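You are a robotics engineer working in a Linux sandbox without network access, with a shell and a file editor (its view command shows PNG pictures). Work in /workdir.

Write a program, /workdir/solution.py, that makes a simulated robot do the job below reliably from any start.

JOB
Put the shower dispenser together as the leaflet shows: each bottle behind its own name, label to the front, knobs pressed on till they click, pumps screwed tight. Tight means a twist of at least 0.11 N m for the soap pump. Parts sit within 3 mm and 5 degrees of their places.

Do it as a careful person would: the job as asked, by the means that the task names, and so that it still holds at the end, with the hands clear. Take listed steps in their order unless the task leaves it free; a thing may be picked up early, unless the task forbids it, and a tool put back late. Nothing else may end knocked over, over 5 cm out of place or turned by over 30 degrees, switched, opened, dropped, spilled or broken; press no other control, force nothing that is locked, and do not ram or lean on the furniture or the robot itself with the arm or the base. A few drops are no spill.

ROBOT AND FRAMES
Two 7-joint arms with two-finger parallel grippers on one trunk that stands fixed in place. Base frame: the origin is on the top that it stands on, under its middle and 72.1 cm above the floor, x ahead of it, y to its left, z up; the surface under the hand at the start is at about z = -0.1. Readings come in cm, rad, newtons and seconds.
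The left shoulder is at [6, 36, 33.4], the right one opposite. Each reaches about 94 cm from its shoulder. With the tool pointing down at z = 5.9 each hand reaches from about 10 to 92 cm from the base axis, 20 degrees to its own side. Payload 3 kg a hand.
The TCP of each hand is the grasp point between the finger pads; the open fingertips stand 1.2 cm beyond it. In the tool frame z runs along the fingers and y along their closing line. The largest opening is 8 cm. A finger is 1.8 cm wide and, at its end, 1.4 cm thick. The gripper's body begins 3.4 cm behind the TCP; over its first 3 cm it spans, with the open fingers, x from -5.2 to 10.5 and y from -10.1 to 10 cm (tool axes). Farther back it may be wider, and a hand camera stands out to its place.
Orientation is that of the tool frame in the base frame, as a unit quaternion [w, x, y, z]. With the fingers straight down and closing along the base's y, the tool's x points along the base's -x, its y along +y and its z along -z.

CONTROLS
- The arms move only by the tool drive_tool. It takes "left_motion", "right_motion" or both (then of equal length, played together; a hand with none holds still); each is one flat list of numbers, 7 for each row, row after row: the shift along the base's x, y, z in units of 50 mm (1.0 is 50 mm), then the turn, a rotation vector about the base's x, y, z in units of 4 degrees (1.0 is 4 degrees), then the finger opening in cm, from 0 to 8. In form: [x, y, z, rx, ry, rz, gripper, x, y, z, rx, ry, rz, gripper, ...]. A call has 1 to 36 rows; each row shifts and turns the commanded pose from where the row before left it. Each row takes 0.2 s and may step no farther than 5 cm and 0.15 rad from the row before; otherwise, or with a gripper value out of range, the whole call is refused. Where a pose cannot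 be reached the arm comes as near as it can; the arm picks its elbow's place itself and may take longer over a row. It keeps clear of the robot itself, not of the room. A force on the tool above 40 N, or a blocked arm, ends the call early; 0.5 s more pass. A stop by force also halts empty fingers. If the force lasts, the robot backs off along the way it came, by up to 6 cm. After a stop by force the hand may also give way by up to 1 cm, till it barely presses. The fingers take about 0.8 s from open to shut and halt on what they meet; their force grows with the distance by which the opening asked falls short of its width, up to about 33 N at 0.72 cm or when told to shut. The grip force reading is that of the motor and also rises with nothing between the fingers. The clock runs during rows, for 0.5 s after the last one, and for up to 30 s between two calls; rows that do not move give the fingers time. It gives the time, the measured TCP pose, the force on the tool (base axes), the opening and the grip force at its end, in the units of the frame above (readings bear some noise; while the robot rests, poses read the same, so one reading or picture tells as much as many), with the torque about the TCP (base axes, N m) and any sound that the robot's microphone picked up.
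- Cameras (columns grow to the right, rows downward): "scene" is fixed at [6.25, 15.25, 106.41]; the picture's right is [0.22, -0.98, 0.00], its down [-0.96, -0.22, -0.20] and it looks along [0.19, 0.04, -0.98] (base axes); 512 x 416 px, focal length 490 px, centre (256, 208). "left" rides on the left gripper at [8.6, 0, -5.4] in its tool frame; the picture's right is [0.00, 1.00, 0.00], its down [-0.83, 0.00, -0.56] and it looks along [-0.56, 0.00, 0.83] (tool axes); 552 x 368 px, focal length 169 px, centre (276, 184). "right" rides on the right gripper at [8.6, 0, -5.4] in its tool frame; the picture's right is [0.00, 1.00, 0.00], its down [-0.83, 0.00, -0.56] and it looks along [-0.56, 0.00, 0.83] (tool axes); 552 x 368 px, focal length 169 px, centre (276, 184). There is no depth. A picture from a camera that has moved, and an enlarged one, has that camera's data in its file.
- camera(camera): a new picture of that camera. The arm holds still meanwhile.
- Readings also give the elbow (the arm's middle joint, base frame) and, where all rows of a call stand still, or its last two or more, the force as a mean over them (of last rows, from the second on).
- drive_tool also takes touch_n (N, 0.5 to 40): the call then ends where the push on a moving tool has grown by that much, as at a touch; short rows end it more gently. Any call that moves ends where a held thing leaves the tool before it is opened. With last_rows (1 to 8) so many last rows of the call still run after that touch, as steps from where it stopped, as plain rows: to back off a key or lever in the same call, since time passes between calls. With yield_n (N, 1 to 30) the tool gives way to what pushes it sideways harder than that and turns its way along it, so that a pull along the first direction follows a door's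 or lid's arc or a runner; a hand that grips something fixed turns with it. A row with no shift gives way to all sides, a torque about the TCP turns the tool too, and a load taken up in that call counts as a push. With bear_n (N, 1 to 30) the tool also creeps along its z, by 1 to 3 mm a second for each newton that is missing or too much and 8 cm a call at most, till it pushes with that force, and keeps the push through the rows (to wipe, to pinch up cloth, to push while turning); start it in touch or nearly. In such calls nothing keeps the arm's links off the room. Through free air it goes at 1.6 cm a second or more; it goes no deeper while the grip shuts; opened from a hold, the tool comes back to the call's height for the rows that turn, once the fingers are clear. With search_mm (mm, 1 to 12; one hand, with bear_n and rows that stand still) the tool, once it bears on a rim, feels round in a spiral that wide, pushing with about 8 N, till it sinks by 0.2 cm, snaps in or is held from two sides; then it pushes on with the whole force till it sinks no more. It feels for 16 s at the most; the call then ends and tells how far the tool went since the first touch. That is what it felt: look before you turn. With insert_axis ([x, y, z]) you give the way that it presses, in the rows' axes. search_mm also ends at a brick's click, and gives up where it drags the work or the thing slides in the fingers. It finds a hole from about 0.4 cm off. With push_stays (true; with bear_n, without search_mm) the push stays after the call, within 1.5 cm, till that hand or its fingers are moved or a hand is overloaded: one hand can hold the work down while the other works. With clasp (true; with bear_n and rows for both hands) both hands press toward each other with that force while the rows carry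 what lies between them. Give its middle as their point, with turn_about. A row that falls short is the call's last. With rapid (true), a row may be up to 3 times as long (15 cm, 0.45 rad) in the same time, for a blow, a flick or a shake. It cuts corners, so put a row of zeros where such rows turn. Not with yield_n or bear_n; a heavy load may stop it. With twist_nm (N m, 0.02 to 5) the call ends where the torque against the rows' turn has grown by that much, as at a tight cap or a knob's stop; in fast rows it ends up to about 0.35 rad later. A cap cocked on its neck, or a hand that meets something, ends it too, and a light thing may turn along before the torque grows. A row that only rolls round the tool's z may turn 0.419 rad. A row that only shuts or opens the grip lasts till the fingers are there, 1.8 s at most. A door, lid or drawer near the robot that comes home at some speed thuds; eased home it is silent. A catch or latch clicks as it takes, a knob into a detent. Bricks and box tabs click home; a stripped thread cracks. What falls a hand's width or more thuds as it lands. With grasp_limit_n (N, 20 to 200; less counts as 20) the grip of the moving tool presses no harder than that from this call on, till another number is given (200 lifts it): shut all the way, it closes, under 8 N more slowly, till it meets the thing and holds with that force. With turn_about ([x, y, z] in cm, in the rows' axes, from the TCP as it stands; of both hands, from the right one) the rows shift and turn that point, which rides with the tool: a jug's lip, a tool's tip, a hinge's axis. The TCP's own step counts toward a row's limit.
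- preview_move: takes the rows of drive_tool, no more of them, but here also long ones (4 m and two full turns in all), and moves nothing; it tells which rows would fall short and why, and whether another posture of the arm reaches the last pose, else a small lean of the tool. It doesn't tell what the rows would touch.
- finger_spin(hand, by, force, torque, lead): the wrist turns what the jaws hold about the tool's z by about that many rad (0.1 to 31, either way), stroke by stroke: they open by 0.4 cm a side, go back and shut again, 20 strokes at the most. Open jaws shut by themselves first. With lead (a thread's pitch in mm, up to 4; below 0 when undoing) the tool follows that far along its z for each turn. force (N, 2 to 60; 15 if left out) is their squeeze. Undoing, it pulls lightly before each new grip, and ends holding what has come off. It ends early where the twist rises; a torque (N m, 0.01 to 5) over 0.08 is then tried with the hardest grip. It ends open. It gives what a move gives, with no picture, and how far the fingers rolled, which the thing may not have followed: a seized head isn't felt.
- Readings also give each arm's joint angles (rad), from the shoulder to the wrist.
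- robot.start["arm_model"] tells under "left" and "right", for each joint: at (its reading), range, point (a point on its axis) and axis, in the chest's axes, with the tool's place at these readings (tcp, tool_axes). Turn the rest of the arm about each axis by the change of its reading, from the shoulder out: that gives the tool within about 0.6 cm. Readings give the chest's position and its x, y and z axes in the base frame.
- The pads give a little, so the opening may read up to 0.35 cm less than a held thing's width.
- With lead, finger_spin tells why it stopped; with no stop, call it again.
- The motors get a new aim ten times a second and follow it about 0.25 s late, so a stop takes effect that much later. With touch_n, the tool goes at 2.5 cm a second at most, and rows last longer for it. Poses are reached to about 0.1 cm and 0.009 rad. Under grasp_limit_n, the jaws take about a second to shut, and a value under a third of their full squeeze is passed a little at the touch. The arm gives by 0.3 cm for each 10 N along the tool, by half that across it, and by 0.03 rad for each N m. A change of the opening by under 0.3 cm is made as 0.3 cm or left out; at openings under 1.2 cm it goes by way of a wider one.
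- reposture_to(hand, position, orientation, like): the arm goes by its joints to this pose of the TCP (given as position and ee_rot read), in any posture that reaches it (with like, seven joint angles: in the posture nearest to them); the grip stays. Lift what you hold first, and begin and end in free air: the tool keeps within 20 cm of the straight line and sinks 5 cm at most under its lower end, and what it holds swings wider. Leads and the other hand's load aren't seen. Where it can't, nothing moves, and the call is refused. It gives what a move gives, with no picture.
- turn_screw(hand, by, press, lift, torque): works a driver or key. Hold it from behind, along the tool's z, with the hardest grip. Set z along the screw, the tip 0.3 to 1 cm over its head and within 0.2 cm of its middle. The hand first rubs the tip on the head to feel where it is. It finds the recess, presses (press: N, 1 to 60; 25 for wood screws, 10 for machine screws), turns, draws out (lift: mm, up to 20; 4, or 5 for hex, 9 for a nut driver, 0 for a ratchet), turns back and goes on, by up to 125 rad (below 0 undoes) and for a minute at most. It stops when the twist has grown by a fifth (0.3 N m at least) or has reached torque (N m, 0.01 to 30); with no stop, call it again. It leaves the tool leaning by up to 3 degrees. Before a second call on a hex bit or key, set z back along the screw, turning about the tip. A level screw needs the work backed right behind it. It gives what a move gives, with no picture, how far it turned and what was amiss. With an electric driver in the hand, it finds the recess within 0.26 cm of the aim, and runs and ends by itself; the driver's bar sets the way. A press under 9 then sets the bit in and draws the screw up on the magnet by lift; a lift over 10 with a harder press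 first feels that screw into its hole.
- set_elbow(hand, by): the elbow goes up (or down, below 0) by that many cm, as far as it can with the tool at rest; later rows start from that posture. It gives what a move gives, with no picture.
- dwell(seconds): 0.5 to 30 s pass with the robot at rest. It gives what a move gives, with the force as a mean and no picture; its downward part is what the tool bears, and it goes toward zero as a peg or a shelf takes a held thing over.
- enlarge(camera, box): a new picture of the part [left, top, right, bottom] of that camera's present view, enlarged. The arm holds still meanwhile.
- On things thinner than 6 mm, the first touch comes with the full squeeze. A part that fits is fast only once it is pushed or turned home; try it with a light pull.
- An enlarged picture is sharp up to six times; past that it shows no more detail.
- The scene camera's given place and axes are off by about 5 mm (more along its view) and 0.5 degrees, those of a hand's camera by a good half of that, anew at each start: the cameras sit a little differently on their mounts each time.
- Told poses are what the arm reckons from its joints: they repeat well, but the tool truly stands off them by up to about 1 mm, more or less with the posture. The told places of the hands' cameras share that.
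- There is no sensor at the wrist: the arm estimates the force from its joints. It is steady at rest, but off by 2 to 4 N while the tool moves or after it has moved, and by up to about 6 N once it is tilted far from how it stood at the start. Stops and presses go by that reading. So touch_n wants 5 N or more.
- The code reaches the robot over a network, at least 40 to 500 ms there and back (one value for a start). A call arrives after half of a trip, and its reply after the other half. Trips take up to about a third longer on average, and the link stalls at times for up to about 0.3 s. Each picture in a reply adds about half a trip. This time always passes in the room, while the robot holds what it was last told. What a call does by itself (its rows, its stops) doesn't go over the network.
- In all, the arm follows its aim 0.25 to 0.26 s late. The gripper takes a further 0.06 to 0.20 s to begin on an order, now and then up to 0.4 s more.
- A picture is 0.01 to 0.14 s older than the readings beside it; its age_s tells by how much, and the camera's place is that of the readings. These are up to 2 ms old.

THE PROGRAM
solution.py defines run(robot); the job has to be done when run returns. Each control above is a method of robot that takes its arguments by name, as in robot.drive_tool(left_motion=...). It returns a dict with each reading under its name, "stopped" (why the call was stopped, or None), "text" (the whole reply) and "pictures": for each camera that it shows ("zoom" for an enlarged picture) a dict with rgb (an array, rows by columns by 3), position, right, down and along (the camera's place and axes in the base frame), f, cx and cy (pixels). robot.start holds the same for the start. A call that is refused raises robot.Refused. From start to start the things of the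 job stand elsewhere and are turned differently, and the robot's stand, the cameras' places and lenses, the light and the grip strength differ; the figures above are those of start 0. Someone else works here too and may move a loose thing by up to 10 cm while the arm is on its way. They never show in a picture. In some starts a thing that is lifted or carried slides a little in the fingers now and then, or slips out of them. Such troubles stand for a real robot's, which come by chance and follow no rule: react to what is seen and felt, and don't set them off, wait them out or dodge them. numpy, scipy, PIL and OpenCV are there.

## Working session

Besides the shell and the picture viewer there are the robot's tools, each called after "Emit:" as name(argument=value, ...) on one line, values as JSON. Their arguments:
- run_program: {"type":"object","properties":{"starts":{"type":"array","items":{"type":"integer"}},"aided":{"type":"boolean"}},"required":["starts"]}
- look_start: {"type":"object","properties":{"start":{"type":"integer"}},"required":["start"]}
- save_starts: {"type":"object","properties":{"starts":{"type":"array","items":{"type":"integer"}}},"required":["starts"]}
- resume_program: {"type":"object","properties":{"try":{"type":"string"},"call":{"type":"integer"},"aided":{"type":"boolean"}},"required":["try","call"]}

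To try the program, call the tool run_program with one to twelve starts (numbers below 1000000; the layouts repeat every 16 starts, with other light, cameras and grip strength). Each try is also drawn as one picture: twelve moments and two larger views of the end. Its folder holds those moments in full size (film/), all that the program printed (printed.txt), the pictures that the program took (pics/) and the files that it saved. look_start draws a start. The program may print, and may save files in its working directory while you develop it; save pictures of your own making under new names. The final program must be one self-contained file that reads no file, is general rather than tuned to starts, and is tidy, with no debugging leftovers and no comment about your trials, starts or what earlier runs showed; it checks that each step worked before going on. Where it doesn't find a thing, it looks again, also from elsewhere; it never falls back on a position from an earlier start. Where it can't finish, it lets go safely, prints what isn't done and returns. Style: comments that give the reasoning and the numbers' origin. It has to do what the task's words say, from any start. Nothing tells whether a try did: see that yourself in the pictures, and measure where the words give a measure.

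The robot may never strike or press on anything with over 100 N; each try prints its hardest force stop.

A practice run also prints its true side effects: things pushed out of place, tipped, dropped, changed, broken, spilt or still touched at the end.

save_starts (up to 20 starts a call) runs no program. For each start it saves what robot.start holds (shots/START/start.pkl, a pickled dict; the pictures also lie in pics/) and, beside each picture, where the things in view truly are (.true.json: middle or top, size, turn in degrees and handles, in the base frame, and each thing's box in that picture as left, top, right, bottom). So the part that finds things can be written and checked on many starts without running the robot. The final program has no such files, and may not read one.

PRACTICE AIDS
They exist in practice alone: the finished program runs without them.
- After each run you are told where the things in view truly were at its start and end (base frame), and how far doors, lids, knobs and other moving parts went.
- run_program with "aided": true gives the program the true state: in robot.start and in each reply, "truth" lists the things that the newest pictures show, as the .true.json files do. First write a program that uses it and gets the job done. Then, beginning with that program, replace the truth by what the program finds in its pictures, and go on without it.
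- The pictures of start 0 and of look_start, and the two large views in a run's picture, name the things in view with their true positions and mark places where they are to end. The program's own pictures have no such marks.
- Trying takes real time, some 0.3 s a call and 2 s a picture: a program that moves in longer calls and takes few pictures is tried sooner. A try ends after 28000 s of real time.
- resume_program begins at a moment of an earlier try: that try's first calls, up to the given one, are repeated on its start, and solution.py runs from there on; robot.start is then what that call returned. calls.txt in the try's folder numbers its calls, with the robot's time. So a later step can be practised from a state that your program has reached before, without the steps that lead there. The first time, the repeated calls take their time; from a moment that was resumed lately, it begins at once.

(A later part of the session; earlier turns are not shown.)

```bash
cd /workdir && grep -n "" runs/059_start3013/log.txt | sed -n 1,400p | cut -c1-170 | grep -v "label\|ripple" | sed -n 70,220p
```

```text
77:      trial [7.20 -4.59 1.99 yaw 157.7 tilt 90.2] 0.79 0.69
78:      trial [7.20 -4.59 1.99 yaw 157.5 tilt 90.2] 0.79 0.69
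79:      trial [7.11 -4.47 2.40 yaw -45.1 tilt 92.2] 0.47 0.38
80:      trial [7.20 -4.59 1.99 yaw 157.9 tilt 90.2] 0.79 0.69
81:      trial [7.11 -4.46 2.42 yaw -45.1 tilt 92.2] 0.47 0.38
82:      trial [7.20 -4.59 1.99 yaw -48.3 tilt 90.2] 0.79 0.69
83:      trial [7.11 -4.47 2.42 yaw -45.1 tilt 92.2] 0.47 0.38
84:      trial [7.20 -4.58 1.99 yaw -48.3 tilt 90.2] 0.79 0.69
85:      trial [-0.74 -11.34 1.48 yaw 46.8 tilt 82.6] 0.36 0.27
86:      trial [7.20 -4.59 1.99 yaw -22.4 tilt 90.2] 0.79 0.69
87:      trial [7.20 -4.59 1.99 yaw -22.7 tilt 90.2] 0.79 0.69
88:      trial [7.20 -4.59 1.99 yaw -48.3 tilt 90.2] 0.79 0.69
89:      trial [0.48 -10.58 1.95 yaw -48.3 tilt 89.6] 0.61 0.48
90:      trial [7.11 -4.46 2.39 yaw -45.1 tilt 92.1] 0.46 0.38
91:      trial [0.62 -10.89 2.25 yaw -28.2 tilt 81.3] 0.34 0.26
92:      trial [-0.62 -10.75 0.19 yaw 42.7 tilt 72.7] 0.19 0.14
93:      trial [6.75 -5.10 2.06 yaw 18.6 tilt 94.3] 0.45 0.37
94:examined shampoo bottle 0.69 [7.20 -4.59 1.99 yaw -48.3 tilt 90.2]
96:RELAY
97:take shampoo bottle left 17.35 [0.00 0.00 10.70 yaw 112.5 tilt 123.8] [ 0.66  1.67  1.43  1.84 -1.46  2.03  0.46]
98:   no way no clear way for the left arm
99:take shampoo bottle right 18.36 [0.00 0.00 10.70 yaw 112.5 tilt 123.8] [ 0.03 -0.48  2.19  2.86 -2.31  0.29  0.45]
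100:   no way no clear way for the right arm
101:take shampoo bottle left 18.43 [0.00 0.00 10.70 yaw -48.4 tilt 107.5] [-0.11 -1.52  1.83  2.1   1.35  1.45  2.02]
102:   no way no clear way for the left arm
103:take shampoo bottle right 19.51 [0.00 0.00 10.70 yaw -48.4 tilt 107.5] [ 0.74 -1.05  2.2   2.94  2.13  0.62 -0.12]
104:   no way no clear way for the right arm
105:take shampoo bottle right 19.65 [0.00 0.00 10.70 yaw -30.5 tilt 105.1] [ 1.87  0.24 -0.08  2.83 -2.58  0.24 -3.24]
106:take shampoo bottle right 20.84 [0.00 0.00 10.70 yaw -67.5 tilt 123.8] [ 0.84  0.4   1.    3.   -2.19  0.93 -3.38]
107:   no way no clear way for the right arm
108:take shampoo bottle left 17.35 [0.00 0.00 10.70 yaw 112.5 tilt 123.8] [ 0.66  1.67  1.43  1.84 -1.46  2.03  0.46]
109:   POSTURE [-0.1   1.36  2.16  1.6  -0.26  1.27  0.11] [-0.36  0.87  1.89  1.59  0.4   1.31 -0.29]
110:   POSTURE [-0.23  1.07  1.9   1.72  0.03  1.49 -0.04] [-0.35  0.71  1.75  1.7   0.39  1.56 -0.3 ]
111:   review body wash bottle 0.3 1.0
112:   legs 3 drift [ 0.03 -0.22 -0.13  0.01  0.15 -0.18 -0.04]
113:   confirm [7.18 -4.54 2.07 yaw -48.1 tilt 89.6] 0.8
114:shampoo bottle: the fingers met something on their way round the shampoo bottle
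115:TROUBLE at call 239
116:checkpoint t239 call 239
117:seek shampoo bottle 0.87 [7.16 -4.66 2.11 yaw -138.5 tilt 90.0]
118:   POSTURE [-0.47 -1.63 -0.4   2.8  -0.37  1.87 -0.29] [-0.8  -1.52 -0.29  2.82 -0.22  1.77 -0.58]
119:checkpoint x286 call 286
120:   in seat? shampoo bottle 0.0 [29.98 -14.30 0.37 yaw -73.6 tilt 0.0]
121:      trial [7.21 -4.66 2.02 yaw -43.0 tilt 90.0] 0.79 0.7
122:      trial [7.21 -4.66 2.02 yaw 137.1 tilt 90.0] 0.79 0.7
123:      trial [7.21 -4.66 2.02 yaw 137.7 tilt 90.0] 0.79 0.7
124:      trial [-0.60 -12.11 3.48 yaw -41.6 tilt 95.1] 0.33 0.23
125:      trial [7.14 -4.58 2.44 yaw -45.7 tilt 92.0] 0.52 0.44
126:      trial [7.21 -4.66 2.01 yaw -48.6 tilt 90.0] 0.79 0.71
127:      trial [7.27 -4.74 2.48 yaw -46.0 tilt 92.2] 0.52 0.44
128:      trial [7.44 -4.93 2.63 yaw -51.9 tilt 92.9] 0.51 0.43
129:      trial [7.21 -4.66 2.02 yaw -48.6 tilt 90.0] 0.79 0.71
130:      trial [7.21 -4.66 2.02 yaw -42.8 tilt 90.0] 0.79 0.7
131:      trial [0.45 -10.61 1.99 yaw -16.8 tilt 89.8] 0.65 0.53
132:      trial [0.42 -9.56 -1.41 yaw 40.4 tilt 5.9] 0.13 0.08
133:      trial [7.21 -4.66 2.02 yaw -48.6 tilt 90.0] 0.79 0.7
134:      trial [0.45 -10.61 1.99 yaw -48.7 tilt 89.8] 0.65 0.53
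135:      trial [0.45 -10.61 1.99 yaw -15.8 tilt 89.8] 0.65 0.53
136:      trial [7.21 -4.66 2.02 yaw -42.9 tilt 90.0] 0.79 0.7
137:      trial [7.14 -4.59 2.44 yaw -45.7 tilt 92.0] 0.52 0.44
138:      trial [0.55 -10.84 2.48 yaw -46.8 tilt 88.9] 0.45 0.35
139:      trial [-0.53 -11.78 2.48 yaw -47.4 tilt 91.5] 0.37 0.27
140:      trial [7.05 -5.02 2.53 yaw -51.7 tilt 93.4] 0.4 0.33
141:examined shampoo bottle 0.7 [7.21 -4.66 2.02 yaw -42.9 tilt 90.0]
143:RELAY
144:take shampoo bottle right 7.11 [0.00 0.00 10.70 yaw 180.0 tilt 142.8] [ 2.26  0.33  0.04  2.88 -1.62  0.94  0.08]
145:   legs 2 drift [-0.12  0.    0.12 -0.   -0.    0.01 -0.  ]
146:   confirm [7.10 -4.66 2.08 yaw -149.4 tilt 89.6] 0.83
147:   width 2.22
148:   grip [-0.05 -0.06  0.05] [-0.01  0.18 -0.51] 0.82
149:   legs 2 drift [-0.06  0.    0.06  0.   -0.02 -0.    0.01] [ 0.96  0.34  0.02  2.13  0.1   1.31 -3.03]
150:   station [28.60 0.76 -0.47 yaw -133.6 tilt 0.0]
151:   grip [-0.06  0.02  0.04] [0.05 0.04 0.26] 0.79
152:   lowered [0.00 0.02 -0.06 yaw -0.1 tilt 0.1] [ 3.1  0.2 -0.3] True
153:find shampoo bottle 0.59 [28.60 0.74 -0.47 yaw -133.7 tilt 0.0]
155:take shampoo bottle left 0.21 [0.00 0.00 10.70 yaw -150.0 tilt 180.0] [ 1.    0.11  0.    2.67 -0.    0.36  0.76]
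156:   legs 2 drift [-0.05  0.    0.05  0.   -0.    0.   -0.  ]
157:find shampoo bottle 0.63 [28.57 0.83 -0.51 yaw -43.5 tilt 0.0]
159:   width 2.38
160:   grip [-0.13  0.15  0.05] [ 0.23 -0.02  0.47] 0.79
161:   legs 2 drift [-0.04  0.    0.04 -0.   -0.02  0.01  0.02] [ 1.13  0.27 -0.    2.2  -0.01  0.67  0.38]
162:   caddy [-0.02 0.07 -0.03 yaw 0.0 tilt 0.0] 0.75 [-0.02 0.08 -0.02 yaw 0.1 tilt 0.0] 0.75
163:   grip [-0.02 -0.05 -0.02] [ 0.07 -0.03  0.66] 0.85
164:   lowered [0.06 0.03 -0.10 yaw -0.1 tilt 0.4] [-0.2  0.  -0.3] True
165:   caddy [0.01 -0.04 -0.02 yaw 0.1 tilt 0.0] 0.75 [0.01 -0.04 -0.02 yaw 0.1 tilt 0.0] 0.75
166:   seat shampoo bottle [-0.02 -0.01 -0.00 yaw 0.2 tilt 0.0] 0.85 [0.04 0.02 -0.07 yaw 0.1 tilt 0.1] 0.84
168:checkpoint 2 call 372
169:find conditioner bottle 0.89 [20.94 10.35 -0.48 yaw 94.5 tilt 0.0]
171:take conditioner bottle right 1.4 [0.00 0.00 10.70 yaw -90.0 tilt 162.8] [0.79 0.32 0.4  2.34 0.24 0.66 0.9 ]
172:   legs 2 drift [ 0.26 -0.02 -0.25 -0.01  0.08  0.02 -0.06]
173:find conditioner bottle 0.88 [20.96 10.34 -0.47 yaw -85.4 tilt 0.0]
175:   width 2.22
176:   grip [-0.01 -0.03  0.01] [0.11 0.07 0.04] 0.82
177:   legs 2 drift [-0.03 -0.    0.03 -0.    0.01 -0.   -0.01] [ 0.52 -0.26 -0.02  2.83  0.08  0.86  0.16]
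178:   caddy [0.08 -0.03 0.00 yaw -0.1 tilt 0.0] 0.76 [0.07 -0.03 0.00 yaw -0.2 tilt 0.0] 0.77
179:   grip [ 0.03  0.   -0.01] [-0.06 -0.01 -0.06] 0.81
180:   lowered [-0.02 -0.01 -0.00 yaw -0.0 tilt 0.2] [1.  0.1 0.9] True
181:   caddy [-0.01 -0.01 0.00 yaw -0.1 tilt 0.0] 0.75 [-0.01 -0.01 0.00 yaw -0.1 tilt 0.0] 0.75
182:   seat conditioner bottle [-0.02 -0.02 0.00 yaw 0.2 tilt 0.0] 0.85 [-0.03 -0.02 0.04 yaw 0.2 tilt 0.2] 0.85
184:checkpoint 3 call 416
185:find body wash bottle 0.77 [15.25 -14.35 -0.47 yaw 28.0 tilt 0.0]
187:body wash bottle: the body wash bottle is not where it was
188:TROUBLE at call 420
189:checkpoint t420 call 420
190:seek body wash bottle 0.73 [15.26 -14.40 -0.47 yaw 28.4 tilt 0.0]
191:checkpoint x452 call 452
192:   in seat? body wash bottle 0.0 [33.83 -27.40 0.32 yaw -73.6 tilt 0.0]
193:      trial [15.33 -14.36 -0.67 yaw 28.1 tilt 0.3] 0.81 0.74
194:      trial [15.33 -14.36 -0.68 yaw 28.1 tilt 0.3] 0.81 0.74
195:      trial [15.33 -14.36 -0.67 yaw -61.9 tilt 0.3] 0.81 0.74
196:      trial [15.33 -14.36 -0.67 yaw 28.1 tilt 0.3] 0.81 0.74
197:      trial [15.33 -14.36 -0.67 yaw -151.9 tilt 0.3] 0.81 0.74
198:      trial [15.94 -13.94 -0.65 yaw -89.1 tilt 3.7] 0.52 0.43
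199:      trial [15.33 -14.36 -0.68 yaw 28.1 tilt 0.3] 0.81 0.74
200:      trial [15.33 -14.36 -0.67 yaw -151.9 tilt 0.3] 0.81 0.74
201:      trial [15.33 -14.36 -0.68 yaw 28.1 tilt 0.3] 0.81 0.74
202:      trial [15.33 -14.36 -0.67 yaw 28.1 tilt 0.3] 0.81 0.74
203:      trial [17.91 -12.79 1.93 yaw 160.6 tilt 88.2] 0.33 0.21
204:      trial [13.77 -12.24 1.05 yaw -83.0 tilt 81.6] 0.28 0.17
205:      trial [15.33 -14.36 -0.67 yaw 28.1 tilt 0.3] 0.81 0.74
206:      trial [15.38 -14.40 8.28 yaw 28.1 tilt 179.6] 0.38 0.33
207:      trial [15.33 -14.36 -0.68 yaw -61.9 tilt 0.3] 0.81 0.74
208:      trial [15.37 -14.40 8.27 yaw -61.9 tilt 179.6] 0.38 0.33
209:      trial [17.93 -12.86 1.86 yaw 148.9 tilt 88.4] 0.33 0.21
210:      trial [10.88 -18.78 1.70 yaw 52.8 tilt 85.6] 0.29 0.18
211:      trial [13.59 -12.65 0.57 yaw -44.5 tilt 76.0] 0.15 0.09
212:      trial [19.65 -18.92 2.98 yaw -46.3 tilt 106.0] 0.15 0.09
213:examined body wash bottle 0.74 [15.33 -14.36 -0.67 yaw 28.1 tilt 0.3]
215:find body wash bottle 0.78 [15.28 -14.37 -0.53 yaw 27.9 tilt 0.0]
217:find body wash bottle 0.81 [15.42 -14.26 -0.54 yaw 29.4 tilt 0.0]
219:find body wash bottle 0.8 [15.42 -14.37 -0.56 yaw 28.3 tilt 0.0]
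221:find body wash bottle 0.83 [15.35 -14.28 -0.57 yaw 26.4 tilt 0.0]
223:find body wash bottle 0.83 [15.25 -14.42 -0.57 yaw 28.4 tilt 0.0]
225:find body wash bottle 0.87 [15.33 -14.41 -0.57 yaw 28.2 tilt 0.0]
227:find body wash bottle 0.82 [15.52 -14.13 -0.58 yaw 29.8 tilt 0.0]
229:find body wash bottle 0.75 [15.69 -14.27 -0.59 yaw 26.6 tilt 0.0]
231:find body wash bottle 0.0 None
232:   confirm [15.86 -14.17 -0.58 yaw 26.0 tilt 0.8] 0.13
233:body wash bottle: the body wash bottle is not where it was
234:TROUBLE at call 510
235:checkpoint t510 call 510
236:seek body wash bottle 0.69 [15.28 -14.39 -0.48 yaw 28.6 tilt 0.0]
237:checkpoint x542 call 542
238:   in seat? body wash bottle 0.0 [33.83 -27.40 0.32 yaw -73.6 tilt 0.0]
239:      trial [15.33 -14.37 -0.65 yaw 28.1 tilt 0.3] 0.81 0.74
240:      trial [15.33 -14.37 -0.65 yaw -61.9 tilt 0.3] 0.81 0.74
241:      trial [15.33 -14.37 -0.65 yaw -61.9 tilt 0.3] 0.81 0.74
242:      trial [15.33 -14.37 -0.65 yaw 28.1 tilt 0.3] 0.81 0.74
243:      trial [15.33 -14.37 -0.65 yaw 118.1 tilt 0.3] 0.81 0.74
244:      trial [15.33 -14.37 -0.65 yaw 28.1 tilt 0.3] 0.81 0.74
245:      trial [15.33 -14.37 -0.65 yaw 28.1 tilt 0.3] 0.81 0.74
```

```bash
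cd /workdir && cat src/78_*.py
```

```text
# ---------------------------------------------------------------------------
# Taking parts and setting them down
# ---------------------------------------------------------------------------

class Handling:
    GAPE = 1.4          # how much wider than a part the fingers open to take it
    LOOSE = 0.7         # ... and to let it go
    HOME = 0.25         # a part that stops higher than this above its seat isn't in (3 mm are allowed)
    ELBOW_ROOM = 20.0   # round a fallen part: half the hand's width, and as much for its lean
    TOUCH = 7.0         # N; the force estimate is off by up to 4 N in motion

    def __init__(self, survey):
        self.survey, self.kit, self.eyes = survey, survey.kit, survey.eyes
        self.body, self.room = survey.body, survey.room
        self.tried = []     # (hand, posture) of the ways tried with the present part
        self.uses = 0       # how often it has been offered to its seat since it was gripped
        self.misses = 0     # how often the fingers have failed to get hold of something

    def clear_of(self, part, pose, tool):
        """How far the hand has to go straight up to be off the part, or the part out of what it stands in."""
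        fingers = apply(pose, part.shape.corners)[:, 2].max() - tool[2, 3] + 1.9
        caddy = self.kit.caddy.pose
        if min(apart(pose, caddy @ seat) for seat in part.seats) < 4:
            return max(fingers, part.entry + 0.6)
        if part.shape is PUMP and tilt(pose) < 0.5:
            return TUBE + 0.8
        return fingers

    def dips(self, hand, part, poses, holds, spare):
        """Body.dips for each pose of the part and hold on it. Equal tool poses are planned once."""
        goals = np.array(poses) @ np.array(holds)
        keys = np.round(goals[:, :3].reshape(len(goals), -1), 2) + 0.0
        _, first, back = np.unique(keys, axis=0, return_index=True, return_inverse=True)
        heights = [self.clear_of(part, poses[k % len(poses)], goals[k]) for k in first]
        openings = np.array([part.span_at(holds[k % len(holds)]) + spare for k in first])
        costs, joints = self.body.dips(hand, goals[first], heights, openings, self.body.surroundings(part))
        return costs[back.ravel()], joints[back.ravel()]

    def picks(self, part, cornered=False):
        """(cost, hand, hold, postures) of each way to take the part, the cheapest first."""
        found, holds = [], part.makeshift_holds(self.body.random) if part.wedged else part.present_holds(cornered)
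        for hand in HANDS * bool(holds):
            costs, joints = self.dips(hand, part, [part.pose], [hold for _, hold in holds], self.GAPE)
            found += [(cost + extra, hand, hold, postures)
                      for (extra, hold), cost, postures in zip(holds, costs, joints) if np.isfinite(cost)]
        if not (cornered or part.wedged) and sum(pick[0] < 3 for pick in found) < 5:
            return self.picks(part, True)
        return sorted(found, key=lambda pick: pick[0])

    def costs(self, hand, part, holds, poses, spare):
        """A table of what it costs to have the part in each of these holds (rows) at each of these poses."""
        costs = self.dips(hand, part, list(poses) * len(holds), [hold for hold in holds for _ in poses], spare)[0]
        return costs.reshape(len(holds), -1)

    def ways(self, part, picks, targets, onward=0.0):
        """Those picks with which the part can go to one of the targets, at their whole cost, the cheapest first."""
        found = []
        for hand in HANDS:
            own = [pick for pick in picks if pick[1] == hand]
            if own and len(targets):
                ends = (self.costs(hand, part, [pick[2] for pick in own], targets, self.LOOSE) + onward).min(1)
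                found += [(pick[0] + end, *pick[1:]) for pick, end in zip(own, ends) if np.isfinite(end)]
        return sorted(found, key=lambda way: way[0])

    def relays(self, part, picks):
        """Like ways, to a spot on the table."""
        best = [pick for hand in HANDS for pick in [pick for pick in picks if pick[1] == hand][:16]]
        return picks and self.ways(part, best, *self.stations(part, *picks[0][1:3]))

    def free_spots(self, part, hands, rest=np.eye(4)):
        """Poses with room all round, well within these hands' reach. A pump stands only in the rack."""
        room, body, kit = self.room, self.body, self.kit
        yaws = np.array([spin(z=heading(kit.caddy.pose) + yaw) for yaw in ALL_ROUND]) @ rest
        if part.shape is PUMP and tilt(rest) < 0.5:
            others = [pump.pose for pump in kit.pumps if pump is not part and pump.pose is not None]
            return np.vstack([frame(hole) @ yaws for hole in apply(kit.rack.pose, RACK_HOLES)
                              if all(apart(frame(hole), pose) > 2 for pose in others)])
        spots = room.spots(4.0, 14.0)
        poses = np.array([frame(spot) @ yaws for spot in spots])
        blocks = Blocks(room.placed([part]) + [(BAR, room.bar_rest)] + body.fixed)
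        balls = carried(poses.reshape(-1, 4, 4), load_balls(part.shape, np.eye(4)))
        gaps = blocks.gap(*balls, 8.0).reshape(len(spots), -1)
        unease = sum(np.maximum(np.abs(np.linalg.norm((spots - body.arms[hand].shoulder)[:, :2], axis=1) - 51) - 12, 0)
                     for hand in hands) - 2 * gaps.max(1)
        # The camera's boom is in the way of spots close to it or behind it.
        unease += np.maximum(10 - spots[:, 0], 0) + 2 * np.maximum(26 - np.hypot(*spots[:, :2].T), 0)
        for other in kit.parts:
            if other.fallen and other is not part and other.pose is not None:
                unease += 3 * np.maximum(self.ELBOW_ROOM + 3 - np.linalg.norm(spots - other.middle, axis=1), 0)
        chosen = []
        for k in np.argsort(unease):
            if len(chosen) < 5 and gaps[k].max() > 2 and np.all(np.linalg.norm(spots[chosen] - spots[k], axis=1) > 9):
                chosen.append(k)
        return poses[chosen][gaps[chosen] > 2]

    def stations(self, part, hand, hold):
        """Poses in which this hand might leave the part, and what it would cost to get it from each to its seat."""
        extras, holds = (np.array(column) for column in zip(*part.holds))
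        seats = [self.kit.caddy.pose @ seat for seat in self.kit.free_seats(part)]
        poses, costs = [], []
        for taker in HANDS if part.is_firm(hold) or not part.fallen else ():
            spots = self.free_spots(part, {hand, taker})
            if len(spots):
                onward = extras + self.costs(taker, part, holds, seats, self.LOOSE).min(1)
                best = np.argsort(onward)[:3]
                poses += list(spots)
                # A spot with no known way on is still better than none.
                totals = onward[best, None] + self.costs(taker, part, holds[best], spots, self.GAPE)
                costs += list(totals.min(0, initial=20))
        if part.fallen:
            least = min(costs, default=0)
            for extra, rest in part.stopovers(hold):
                # Where the fingertips stand out beyond the part, it is let go that much higher.
                spots = self.free_spots(part, HANDS, shift(z=max(0, FINGERTIP - (rest @ hold)[2, 3])) @ rest)
                poses += list(spots)
                # The more stopovers it has had, the less is to be hoped from another.
                costs += [least + extra * (1 + part.layovers)] * len(spots)
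        return poses, np.array(costs)

    def best_first(self, ways):
        """(way, whether to search thoroughly for a route to it): up to eight ways, then the best three again.

        Each one tried counts against those like it, so that retries differ."""
        def repeats(hand, posture):
            return sum(hand == used and np.abs(posture - joints).max() < 0.4 for used, joints in self.tried)

        ways, given = list(ways), []
        for _ in range(min(8, len(ways))):
            way = ways.pop(np.argmin([cost + 0.7 * repeats(hand, postures[0]) for cost, hand, _, postures in ways]))
            self.tried.append((way[1], way[3][0]))
            given.append(way)
            yield way, False
        yield from ((way, True) for way in given[:3])

    def way_in(self, hand, part, pose, hold, joints, spare):
        """Postures from travelling height down to the hold on the part, or None."""
        body = self.body
        balls = np.vstack([HAND_BALLS, finger_balls(part.span_at(hold) + spare)])
        way = body.way_out(hand, joints[1], [(balls, self.room.blocks([part], [(part.shape, pose)])),
                                             (load_balls(part.shape, inverse(hold)), body.surroundings(part))])
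        return way and [*way[::-1], joints[0]]

    def come_near(self, hand, way, thorough):
        """Travel to the start of a way in. Its tool poses from there, or None if the robot won't go it."""
        if way is None:
            return None
        rolled = [way[-1] + angle * (np.arange(7) == 6) for angle in ALL_ROUND[::3]]
        passed = [joints for leg in zip(way, way[1:]) for joints in np.linspace(*leg, 3)]
        try:
            self.body.travel(hand, way[0], passed + rolled, thorough)
        except NoWay as reason:
            print('   no way', reason) #DEV
            return None
        poses = list(self.body.arms[hand].tool_pose(way))
        return poses[1:] if self.body.can_glide(hand, poses[1:] + poses[-2::-1]) else None

    def approach(self, part, ways):
        """Bring open fingers over the part, in the first of these ways that the robot can go: (hand, hold)."""
        body = self.body
        for (_, hand, hold, joints), thorough in self.best_first(ways):
            print('take', part.name, hand, round(_, 2), P(hold), joints[0]) #DEV
            poses = self.come_near(hand, self.way_in(hand, part, part.pose, hold, joints, self.GAPE), thorough)
            if poses:
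                break
        else:
            raise NoWay(f"the {part.name} is out of reach")
        body.set_opening(hand, part.span_at(hold) + self.GAPE)
        view = self.eyes.wide(hand)
        if part.seat is None:
            self.survey.confirm(part, view, roughly=True)
        for gone in self.survey.review(view):
            raise Trouble(f"the {gone.name} is not where it was")
        body.descend(hand, poses[:-1])
        print('   legs', len(poses), 'drift', body.joints(hand) - joints[1]) #DEV
        return hand, hold

    def grip(self, hand, part, hold):
        """Go down to the hold from straight above it, and shut the fingers."""
        body, goal = self.body, part.pose @ hold
        body.glide_exactly(hand, shift(z=body.tool(hand)[2, 3] - goal[2, 3]) @ goal, 0.08)
        body.step_to(hand, goal, speed=2.5, touch_n=self.TOUCH)
        if apart(body.tool(hand), goal) > 0.25:
            raise Trouble(f"the fingers met something on their way round the {part.name}")
        grip = inverse(body.tool(hand)) @ part.pose
        # At full speed the jaws would hit the dish's thin rim with a jolt.
        body.set_opening(hand, 0, wait=3, grasp_limit_n=30.0 if part.shape is DISH else 200.0)
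        print('   width', body.opening(hand)) #DEV
        if not 0.6 * part.width_at(hold) < body.opening(hand) < part.span_at(hold) + 0.3:
            raise Trouble(f"the fingers did not close on the {part.name}")
        body.load[hand], self.uses = (part, grip), 0

    def take(self, part, ways):
        """Grip and lift the part. Returns the hand."""
        planned = part.pose
        hand, hold = self.approach(part, ways)
        self.survey.confirm(part, self.eyes.close(hand, part.corners(), 2.0))
        if angle_between(part.pose, planned) > 0.7:
            raise Trouble(f"the label of the {part.name} is on another side than it seemed")
        try:
            self.grip(hand, part, hold)
        except Trouble:
            # It may not lie as it seemed, all the more if that isn't its usual way.
            self.misses += 1
            if part.askew or self.misses % 2 == 0:
                part.lose()
            raise
        self.body.rise(hand)
        self.measure_grip(hand)
        return hand

    def measure_grip(self, hand):
        """See how the part really sits in the fingers. The pads leave it little play but along their faces."""
        body, eyes, (part, grip) = self.body, self.eyes, self.body.load[hand]
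        if not part.is_firm(inverse(grip)):
            return
        body.settle()
        tool = body.tool(hand)
        part.pose = tool @ grip
        view = eyes.close(hand, part.corners(), 1.0)
        spread = (0.3, 0.05, 0.1, 0.02, 0.05, 0.05 if part.period else 0)
        # A wide search may lock on to edges behind the part, so one that expects no shift competes with it.
        pose, support = max((eyes.measure(part, part.pose, [view], *search, axes=tool) for search in
                             ((spread, (0.6, 0.2, 0, 0)), ((0.06, 0.05, 0.05, 0.01, 0.015, spread[5]), (0.15, 0, 0)))),
                            key=lambda entry: entry[1])
        if support < 0.68:
            # Under the usual 0.7 to 0.85: it may have slid or swung between the pads.
            wide = eyes.wide(hand)
            slid = [tool @ shift(x, 0, z) @ spin(y=angle) @ grip for x in np.arange(-1.2, 1.3, 0.6)
                    for z in np.arange(-0.5, 1.6, 0.5) for angle in np.sinh(np.linspace(-3, 3, 15)) / 8]
            found = [(likeness(wide, part, trial, wide.robot)[0], trial) for trial in slid]
            for _, trial in sorted(found, key=lambda entry: -entry[0])[:6]:
                trial = eyes.measure(part, trial, [wide], (0.5, 0.05, 0.5, 0.02, 0.2, spread[5]), (0.6, 0.2), tool)[0]
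                trial, better = eyes.measure(part, trial, [view], spread, (0.2, 0, 0), tool)
                if better > support + 0.05:
                    pose, support = trial, better
        if angle_between(pose, part.pose) > 0.04:
            # A fit is drawn toward its first guess, so a large turn takes a second one.
            pose = eyes.measure(part, pose, [view], spread, (0.2, 0, 0), tool)[0]
        part.pose, body.load[hand] = pose, (part, inverse(tool) @ pose)
        d = body.load[hand][1] @ inverse(grip); print('   grip', d[:3, 3], np.degrees(turn_vector(d[:3, :3])), round(support, 2)) #DEV
        show(view, [(part.shape, part.pose)], 'grip') #DEV
        change = body.load[hand][1] @ inverse(grip)
        if apart(change, np.eye(4)) > 0.5 or angle_between(change, np.eye(4)) > 0.15:
            raise Trouble(f"the {part.name} has slid in the fingers, so its way is planned anew")

    def bring(self, hand, targets, onward=0.0):
        """Carry the load to just over the handiest of these poses; returns its index."""
        part, grip = self.body.load[hand]
        if not len(targets):
            raise NoWay(f"there is no free place for the {part.name}")
        raised = [shift(z=0.2) @ target for target in targets]
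        costs, joints = self.dips(hand, part, raised, [inverse(grip)], self.LOOSE)
        costs += onward
        ways = [(costs[k], hand, k, joints[k]) for k in np.flatnonzero(np.isfinite(costs))]
        for (_, _, k, _), thorough in self.best_first(ways):
            way = self.way_in(hand, part, raised[k], inverse(grip), joints[k], self.LOOSE)
            poses = self.come_near(hand, way, thorough)
            if poses:
                self.body.descend(hand, poses[:-1])
                print('   legs', len(poses), 'drift', self.body.joints(hand) - joints[k, 1], joints[k, 1]) #DEV
                return k
        raise NoWay(f"the {part.name} cannot be brought to its place as it is held")

    def hold_at(self, hand, pose):
        self.body.glide_exactly(hand, pose @ inverse(self.body.load[hand][1]))

    def lower(self, hand, pose, beyond=0.5, force=TOUCH, speed=1.5):
        """Let the load down toward a pose until it meets something. Returns how far above it that is."""
        part = self.body.load[hand][0]
        self.body.step(hand, UP * (pose[2, 3] - part.pose[2, 3] - beyond), speed=speed, touch_n=force)
        print('   lowered', P(inverse(pose) @ part.pose), self.body.force(hand), bool(self.body.readings["stopped"])) #DEV
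        return part.pose[2, 3] - pose[2, 3]

    def lower_into(self, hand, pose, height, asides, speed=1.5):
        """Let the load down into an opening. Where it bears on a rim, lift it off and try a little to the side."""
        for aside in [(0, 0, 0), *asides]:
            goal = frame(aside) @ pose
            self.hold_at(hand, shift(z=height) @ goal)
            stop = self.lower(hand, goal, speed=speed)
            if stop < self.HOME:
                return
            print('   BESIDE') #DEV
            height = stop + 0.4
            self.body.step(hand, 0.4 * UP, speed=2.0)
        raise Trouble(f"the {self.body.load[hand][0].name} did not go down into its place")

    def set_down(self, hand):
        """Leave the load on the table or in the rack, to take it anew from there."""
        (part, grip), rack = self.body.load[hand], self.kit.rack
        spots, onward = self.stations(part, hand, inverse(grip))
        try:
            spot = spots[self.bring(hand, spots, onward)]
        except NoWay:
            part.fallen = True      # it may have swung so far in the fingers that they cannot stand it up
            raise
        print('   station', P(spot)) #DEV
        in_rack = part.shape is PUMP and tilt(spot) < 0.5
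        if in_rack:
            view = self.eyes.close(hand, rack.corners(), 1.0)
            seen = self.eyes.measure(rack, rack.pose, [view], (0.3, 0.3, 0, 0, 0, 0.01), (0.4, 0.15, 0))[0]
            print('   rack', P(inverse(rack.pose) @ seen)); show(view, [(RACK, seen)], 'rack') #DEV
            spot, rack.pose = seen @ inverse(rack.pose) @ spot, seen
        self.measure_grip(hand)
        if in_rack:
            # The hand's camera hardly tells whether the tube leans toward it, so the tip may be off that way.
            across = unit(np.cross(UP, self.body.tool(hand)[:3, 1]))
            self.lower_into(hand, shift(z=TUBE - 1) @ spot, 2.0, np.outer((0.4, -0.4, 0.8, -0.8), across))
            self.body.gets_to(hand, shift(z=2.0) @ spot @ inverse(self.body.load[hand][1]), touch_n=self.TOUCH)
        else:
            self.hold_at(hand, shift(z=2.0) @ spot)
        exact = tilt(spot) < 0.1 and not in_rack and part.is_firm(inverse(grip))
        if self.lower(hand, spot, speed=2.0) > (0.4 if exact else TUBE / 2 if in_rack else 2.0):
            raise Trouble(f"something is under the {part.name}")
        self.body.release(hand, self.GAPE)
        part.pose = spot
        part.askew = part.fallen = part.wedged = False
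        self.body.rise(hand)
        part.layovers = part.layovers + 1 if tilt(spot) > 0.1 else 0
        if part.layovers:
            part.lose()
```

```bash
cd /workdir && grep -n "" runs/059_start3013/log.txt | cut -c1-170 | grep -v "trial \[\|ripple" | sed -n '/^184:/,$p' | head -150; grep -n "body wash" runs/059_start3013/log.txt | head -12
```

```text
184:checkpoint 3 call 416
185:find body wash bottle 0.77 [15.25 -14.35 -0.47 yaw 28.0 tilt 0.0]
186:   label body wash bottle [0. 0. 1. 0.] [   0.    0. 1347.    0.] [ 0. -0. -1. -0.]
187:body wash bottle: the body wash bottle is not where it was
188:TROUBLE at call 420
189:checkpoint t420 call 420
190:seek body wash bottle 0.73 [15.26 -14.40 -0.47 yaw 28.4 tilt 0.0]
191:checkpoint x452 call 452
192:   in seat? body wash bottle 0.0 [33.83 -27.40 0.32 yaw -73.6 tilt 0.0]
213:examined body wash bottle 0.74 [15.33 -14.36 -0.67 yaw 28.1 tilt 0.3]
214:   label body wash bottle [0. 1. 1. 0.] [   0. 2800. 1579.    0.] [ 0. -1. -1. -0.]
215:find body wash bottle 0.78 [15.28 -14.37 -0.53 yaw 27.9 tilt 0.0]
216:   label body wash bottle [0. 0. 1. 0.] [   0.    0. 1188.    0.] [ 0. -1. -1. -0.]
217:find body wash bottle 0.81 [15.42 -14.26 -0.54 yaw 29.4 tilt 0.0]
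218:   label body wash bottle [0. 1. 1. 0.] [   0. 1669.  849.    0.] [ 0. -1. -1. -0.]
219:find body wash bottle 0.8 [15.42 -14.37 -0.56 yaw 28.3 tilt 0.0]
220:   label body wash bottle [0. 1. 0. 0.] [   0. 2049.    0.    0.] [ 0. -1. -1. -0.]
221:find body wash bottle 0.83 [15.35 -14.28 -0.57 yaw 26.4 tilt 0.0]
222:   label body wash bottle [0. 0. 1. 0.] [   0.    0. 2049.    0.] [ 0. -1. -1. -0.]
223:find body wash bottle 0.83 [15.25 -14.42 -0.57 yaw 28.4 tilt 0.0]
224:   label body wash bottle [0. 0. 0. 0.] [0. 0. 0. 0.] [ 0. -1. -1. -0.]
225:find body wash bottle 0.87 [15.33 -14.41 -0.57 yaw 28.2 tilt 0.0]
226:   label body wash bottle [0. 0. 0. 0.] [0. 0. 0. 0.] [ 0. -1. -1. -0.]
227:find body wash bottle 0.82 [15.52 -14.13 -0.58 yaw 29.8 tilt 0.0]
228:   label body wash bottle [0. 1. 1. 0.] [   0. 1094.  608.    0.] [ 0. -1. -1. -0.]
229:find body wash bottle 0.75 [15.69 -14.27 -0.59 yaw 26.6 tilt 0.0]
230:   label body wash bottle [0. 1. 0. 0.] [   0. 1307.    0.    0.] [ 0. -1. -1. -0.]
231:find body wash bottle 0.0 None
232:   confirm [15.86 -14.17 -0.58 yaw 26.0 tilt 0.8] 0.13
233:body wash bottle: the body wash bottle is not where it was
234:TROUBLE at call 510
235:checkpoint t510 call 510
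236:seek body wash bottle 0.69 [15.28 -14.39 -0.48 yaw 28.6 tilt 0.0]
237:checkpoint x542 call 542
238:   in seat? body wash bottle 0.0 [33.83 -27.40 0.32 yaw -73.6 tilt 0.0]
257:examined body wash bottle 0.74 [15.33 -14.37 -0.65 yaw -61.9 tilt 0.3]
258:   label body wash bottle [0. 0. 1. 1.] [   0.    0. 2831. 1574.] [ 0. -0. -1. -1.]
259:find body wash bottle 0.78 [15.26 -14.35 -0.53 yaw -62.1 tilt 0.0]
260:   label body wash bottle [0. 0. 0. 1.] [   0.    0.    0. 1204.] [ 0. -0. -1. -1.]
261:find body wash bottle 0.8 [15.44 -14.24 -0.54 yaw -60.6 tilt 0.0]
262:   label body wash bottle [0. 0. 1. 1.] [   0.    0. 1632.  826.] [ 0. -0. -1. -1.]
263:find body wash bottle 0.8 [15.45 -14.37 -0.56 yaw -61.7 tilt 0.0]
264:   label body wash bottle [0. 0. 1. 0.] [   0.    0. 2058.    0.] [ 0. -0. -1. -1.]
265:find body wash bottle 0.83 [15.35 -14.26 -0.57 yaw -63.6 tilt 0.0]
266:   label body wash bottle [0. 0. 0. 1.] [   0.    0.    0. 2051.] [ 0. -0. -1. -1.]
267:find body wash bottle 0.83 [15.24 -14.40 -0.58 yaw -61.6 tilt 0.0]
268:   label body wash bottle [0. 0. 0. 0.] [0. 0. 0. 0.] [ 0. -0. -1. -1.]
269:find body wash bottle 0.86 [15.32 -14.44 -0.57 yaw -61.7 tilt 0.0]
270:   label body wash bottle [0. 0. 0. 0.] [0. 0. 0. 0.] [ 0. -0. -1. -1.]
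271:find body wash bottle 0.81 [15.52 -14.12 -0.58 yaw -60.1 tilt 0.0]
272:   label body wash bottle [0. 0. 1. 1.] [   0.    0. 1097.  606.] [ 0. -0. -1. -1.]
273:find body wash bottle 0.75 [15.68 -14.26 -0.58 yaw -63.4 tilt 0.0]
274:   label body wash bottle [0. 0. 1. 0.] [   0.    0. 1306.    0.] [ 0. -0. -1. -1.]
275:find body wash bottle 0.0 None
276:   confirm [15.77 -14.03 -0.58 yaw -64.4 tilt 2.3] 0.11
277:body wash bottle: the body wash bottle is not where it was
278:TROUBLE at call 601
279:checkpoint t601 call 601
280:seek body wash bottle 0.53 [15.27 -14.39 -0.47 yaw 28.4 tilt 0.0]
281:checkpoint x633 call 633
282:   in seat? body wash bottle 0.0 [33.83 -27.40 0.32 yaw -73.6 tilt 0.0]
301:examined body wash bottle 0.74 [15.31 -14.36 -0.66 yaw 118.1 tilt 0.3]
302:   label body wash bottle [1. 1. 0. 0.] [2803. 1572.    0.    0.] [-1. -1. -0. -0.]
303:find body wash bottle 0.78 [15.25 -14.35 -0.53 yaw -62.1 tilt 0.0]
304:   label body wash bottle [0. 0. 0. 1.] [   0.    0.    0. 1198.] [-0. -0. -1. -1.]
305:find body wash bottle 0.8 [15.43 -14.26 -0.54 yaw -60.5 tilt 0.0]
306:   label body wash bottle [0. 0. 1. 1.] [   0.    0. 1665.  848.] [-0. -0. -1. -1.]
307:find body wash bottle 0.79 [15.42 -14.38 -0.56 yaw -61.6 tilt 0.0]
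308:   label body wash bottle [0. 0. 1. 0.] [   0.    0. 2051.    0.] [-0. -0. -1. -1.]
309:find body wash bottle 0.83 [15.33 -14.25 -0.57 yaw -63.6 tilt 0.0]
310:   label body wash bottle [0. 0. 0. 1.] [   0.    0.    0. 2098.] [-0. -0. -1. -1.]
311:find body wash bottle 0.83 [15.26 -14.40 -0.57 yaw -61.6 tilt 0.0]
312:   label body wash bottle [0. 0. 0. 0.] [0. 0. 0. 0.] [-0. -0. -1. -1.]
313:find body wash bottle 0.86 [15.32 -14.42 -0.58 yaw -61.8 tilt 0.0]
314:   label body wash bottle [0. 0. 0. 0.] [0. 0. 0. 0.] [-0. -0. -1. -1.]
315:find body wash bottle 0.81 [15.53 -14.11 -0.58 yaw -60.1 tilt 0.0]
316:   label body wash bottle [0. 0. 1. 1.] [   0.    0. 1095.  607.] [-0. -0. -1. -1.]
317:find body wash bottle 0.75 [15.69 -14.29 -0.59 yaw -63.3 tilt 0.0]
318:   label body wash bottle [0. 0. 1. 0.] [   0.    0. 1309.    0.] [-0. -0. -1. -1.]
319:find body wash bottle 0.0 None
320:   confirm [15.61 -14.22 -0.58 yaw -66.2 tilt 2.5] 0.12
321:body wash bottle: the body wash bottle is not where it was
322:TROUBLE at call 692
323:checkpoint t692 call 692
324:seek body wash bottle 0.52 [15.29 -14.39 -0.48 yaw 28.5 tilt 0.0]
325:checkpoint x724 call 724
326:   in seat? body wash bottle 0.0 [33.83 -27.40 0.32 yaw -73.6 tilt 0.0]
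347:examined body wash bottle 0.74 [15.32 -14.35 -0.68 yaw -151.9 tilt 0.3]
348:   label body wash bottle [1. 0. 0. 1.] [1564.    0.    0. 2800.] [-1. -0. -0. -1.]
349:find body wash bottle 0.78 [15.26 -14.38 -0.54 yaw -62.1 tilt 0.0]
350:   label body wash bottle [0. 0. 0. 1.] [   0.    0.    0. 1180.] [-0. -0. -1. -1.]
351:find body wash bottle 0.79 [15.44 -14.21 -0.55 yaw -60.5 tilt 0.0]
352:   label body wash bottle [0. 0. 1. 1.] [   0.    0. 1636.  824.] [-0. -0. -1. -1.]
353:find body wash bottle 0.8 [15.43 -14.39 -0.57 yaw -61.7 tilt 0.0]
354:   label body wash bottle [0. 0. 1. 0.] [   0.    0. 2060.    0.] [-0. -0. -1. -1.]
355:find body wash bottle 0.84 [15.34 -14.26 -0.58 yaw -63.6 tilt 0.0]
356:   label body wash bottle [0. 0. 0. 1.] [   0.    0.    0. 2049.] [-0. -0. -1. -1.]
357:find body wash bottle 0.83 [15.29 -14.41 -0.58 yaw -61.6 tilt 0.0]
358:   label body wash bottle [0. 0. 0. 0.] [0. 0. 0. 0.] [-0. -0. -1. -1.]
359:find body wash bottle 0.87 [15.31 -14.41 -0.58 yaw -61.8 tilt 0.0]
360:   label body wash bottle [0. 0. 0. 0.] [0. 0. 0. 0.] [-0. -0. -1. -1.]
361:find body wash bottle 0.81 [15.52 -14.14 -0.59 yaw -60.2 tilt 0.0]
362:   label body wash bottle [0. 0. 1. 1.] [   0.    0. 1095.  609.] [-0. -0. -1. -1.]
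363:find body wash bottle 0.75 [15.67 -14.27 -0.59 yaw -63.3 tilt 0.0]
364:   label body wash bottle [0. 0. 1. 0.] [   0.    0. 1308.    0.] [-0. -0. -1. -1.]
365:find body wash bottle 0.0 None
366:   confirm [15.53 -14.34 -0.59 yaw -66.6 tilt 2.5] 0.1
367:body wash bottle: the body wash bottle is not where it was
368:TROUBLE at call 782
369:checkpoint t782 call 782
370:seek body wash bottle 0.54 [15.29 -14.43 -0.48 yaw 28.4 tilt 0.0]
371:checkpoint x814 call 814
372:   in seat? body wash bottle 0.0 [33.83 -27.40 0.32 yaw -73.6 tilt 0.0]
393:examined body wash bottle 0.74 [15.32 -14.34 -0.67 yaw -61.9 tilt 0.3]
394:   label body wash bottle [0. 0. 1. 1.] [   0.    0. 2817. 1578.] [-0. -0. -1. -1.]
395:find body wash bottle 0.78 [15.26 -14.35 -0.54 yaw -62.1 tilt 0.0]
396:   label body wash bottle [0. 0. 0. 1.] [   0.    0.    0. 1185.] [-0. -0. -1. -1.]
397:find body wash bottle 0.81 [15.43 -14.24 -0.55 yaw -60.6 tilt 0.0]
398:   label body wash bottle [0. 0. 1. 1.] [   0.    0. 1665.  850.] [-0. -0. -1. -1.]
399:find body wash bottle 0.79 [15.43 -14.37 -0.57 yaw -61.6 tilt 0.0]
400:   label body wash bottle [0. 0. 1. 0.] [   0.    0. 2070.    0.] [-0. -0. -1. -1.]
401:find body wash bottle 0.84 [15.35 -14.29 -0.57 yaw -63.4 tilt 0.0]
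402:   label body wash bottle [0. 0. 0. 1.] [   0.    0.    0. 2086.] [-0. -0. -1. -1.]
403:find body wash bottle 0.83 [15.27 -14.39 -0.58 yaw -61.5 tilt 0.0]
404:   label body wash bottle [0. 0. 0. 0.] [0. 0. 0. 0.] [-0. -0. -1. -1.]
405:find body wash bottle 0.86 [15.36 -14.42 -0.58 yaw -61.8 tilt 0.0]
406:   label body wash bottle [0. 0. 0. 0.] [0. 0. 0. 0.] [-0. -0. -1. -1.]
407:find body wash bottle 0.82 [15.53 -14.15 -0.58 yaw -60.3 tilt 0.0]
408:   label body wash bottle [0. 0. 1. 1.] [   0.    0. 1093.  612.] [-0. -0. -1. -1.]
409:find body wash bottle 0.75 [15.68 -14.23 -0.59 yaw -63.4 tilt 0.0]
410:   label body wash bottle [0. 0. 1. 0.] [   0.    0. 1309.    0.] [-0. -0. -1. -1.]
411:find body wash bottle 0.0 None
412:   confirm [15.96 -14.31 -0.58 yaw -64.5 tilt 1.8] 0.13
413:body wash bottle: the body wash bottle is not where it was
414:TROUBLE at call 873
415:checkpoint t873 call 873
416:seek body wash bottle 0.54 [15.28 -14.39 -0.47 yaw 28.4 tilt 0.0]
417:checkpoint x905 call 905
418:   in seat? body wash bottle 0.0 [33.83 -27.40 0.32 yaw -73.6 tilt 0.0]
437:examined body wash bottle 0.74 [15.31 -14.36 -0.67 yaw 118.0 tilt 0.3]
438:   label body wash bottle [1. 1. 0. 0.] [2809. 1574.    0.    0.] [-1. -1. -0. -0.]
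439:find body wash bottle 0.78 [15.24 -14.37 -0.54 yaw -62.1 tilt 0.0]
440:   label body wash bottle [0. 0. 0. 1.] [   0.    0.    0. 1182.] [-0. -0. -1. -1.]
441:find body wash bottle 0.8 [15.44 -14.24 -0.55 yaw -60.4 tilt 0.0]
442:   label body wash bottle [0. 0. 1. 1.] [   0.    0. 1634.  831.] [-0. -0. -1. -1.]
443:find body wash bottle 0.8 [15.41 -14.38 -0.56 yaw -61.7 tilt 0.0]
444:   label body wash bottle [0. 0. 1. 0.] [   0.    0. 2067.    0.] [-0. -0. -1. -1.]
445:find body wash bottle 0.84 [15.34 -14.29 -0.57 yaw -63.5 tilt 0.0]
446:   label body wash bottle [0. 0. 0. 1.] [   0.    0.    0. 2056.] [-0. -0. -1. -1.]
447:find body wash bottle 0.83 [15.26 -14.41 -0.57 yaw -61.6 tilt 0.0]
9:find body wash bottle 0.63 [15.54 -12.66 -0.49 yaw 96.6 tilt 0.0]
10:   label body wash bottle [1. 1. 0. 1.] [202.  33.   0. 113.] [-0.51 -0.08  0.   -0.28]
25:body wash bottle [15.54 -12.66 -0.49 yaw -83.4 tilt 0.0] False
111:   review body wash bottle 0.3 1.0
185:find body wash bottle 0.77 [15.25 -14.35 -0.47 yaw 28.0 tilt 0.0]
186:   label body wash bottle [0. 0. 1. 0.] [   0.    0. 1347.    0.] [ 0. -0. -1. -0.]
187:body wash bottle: the body wash bottle is not where it was
190:seek body wash bottle 0.73 [15.26 -14.40 -0.47 yaw 28.4 tilt 0.0]
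192:   in seat? body wash bottle 0.0 [33.83 -27.40 0.32 yaw -73.6 tilt 0.0]
213:examined body wash bottle 0.74 [15.33 -14.36 -0.67 yaw 28.1 tilt 0.3]
214:   label body wash bottle [0. 1. 1. 0.] [   0. 2800. 1579.    0.] [ 0. -1. -1. -0.]
215:find body wash bottle 0.78 [15.28 -14.37 -0.53 yaw 27.9 tilt 0.0]
```

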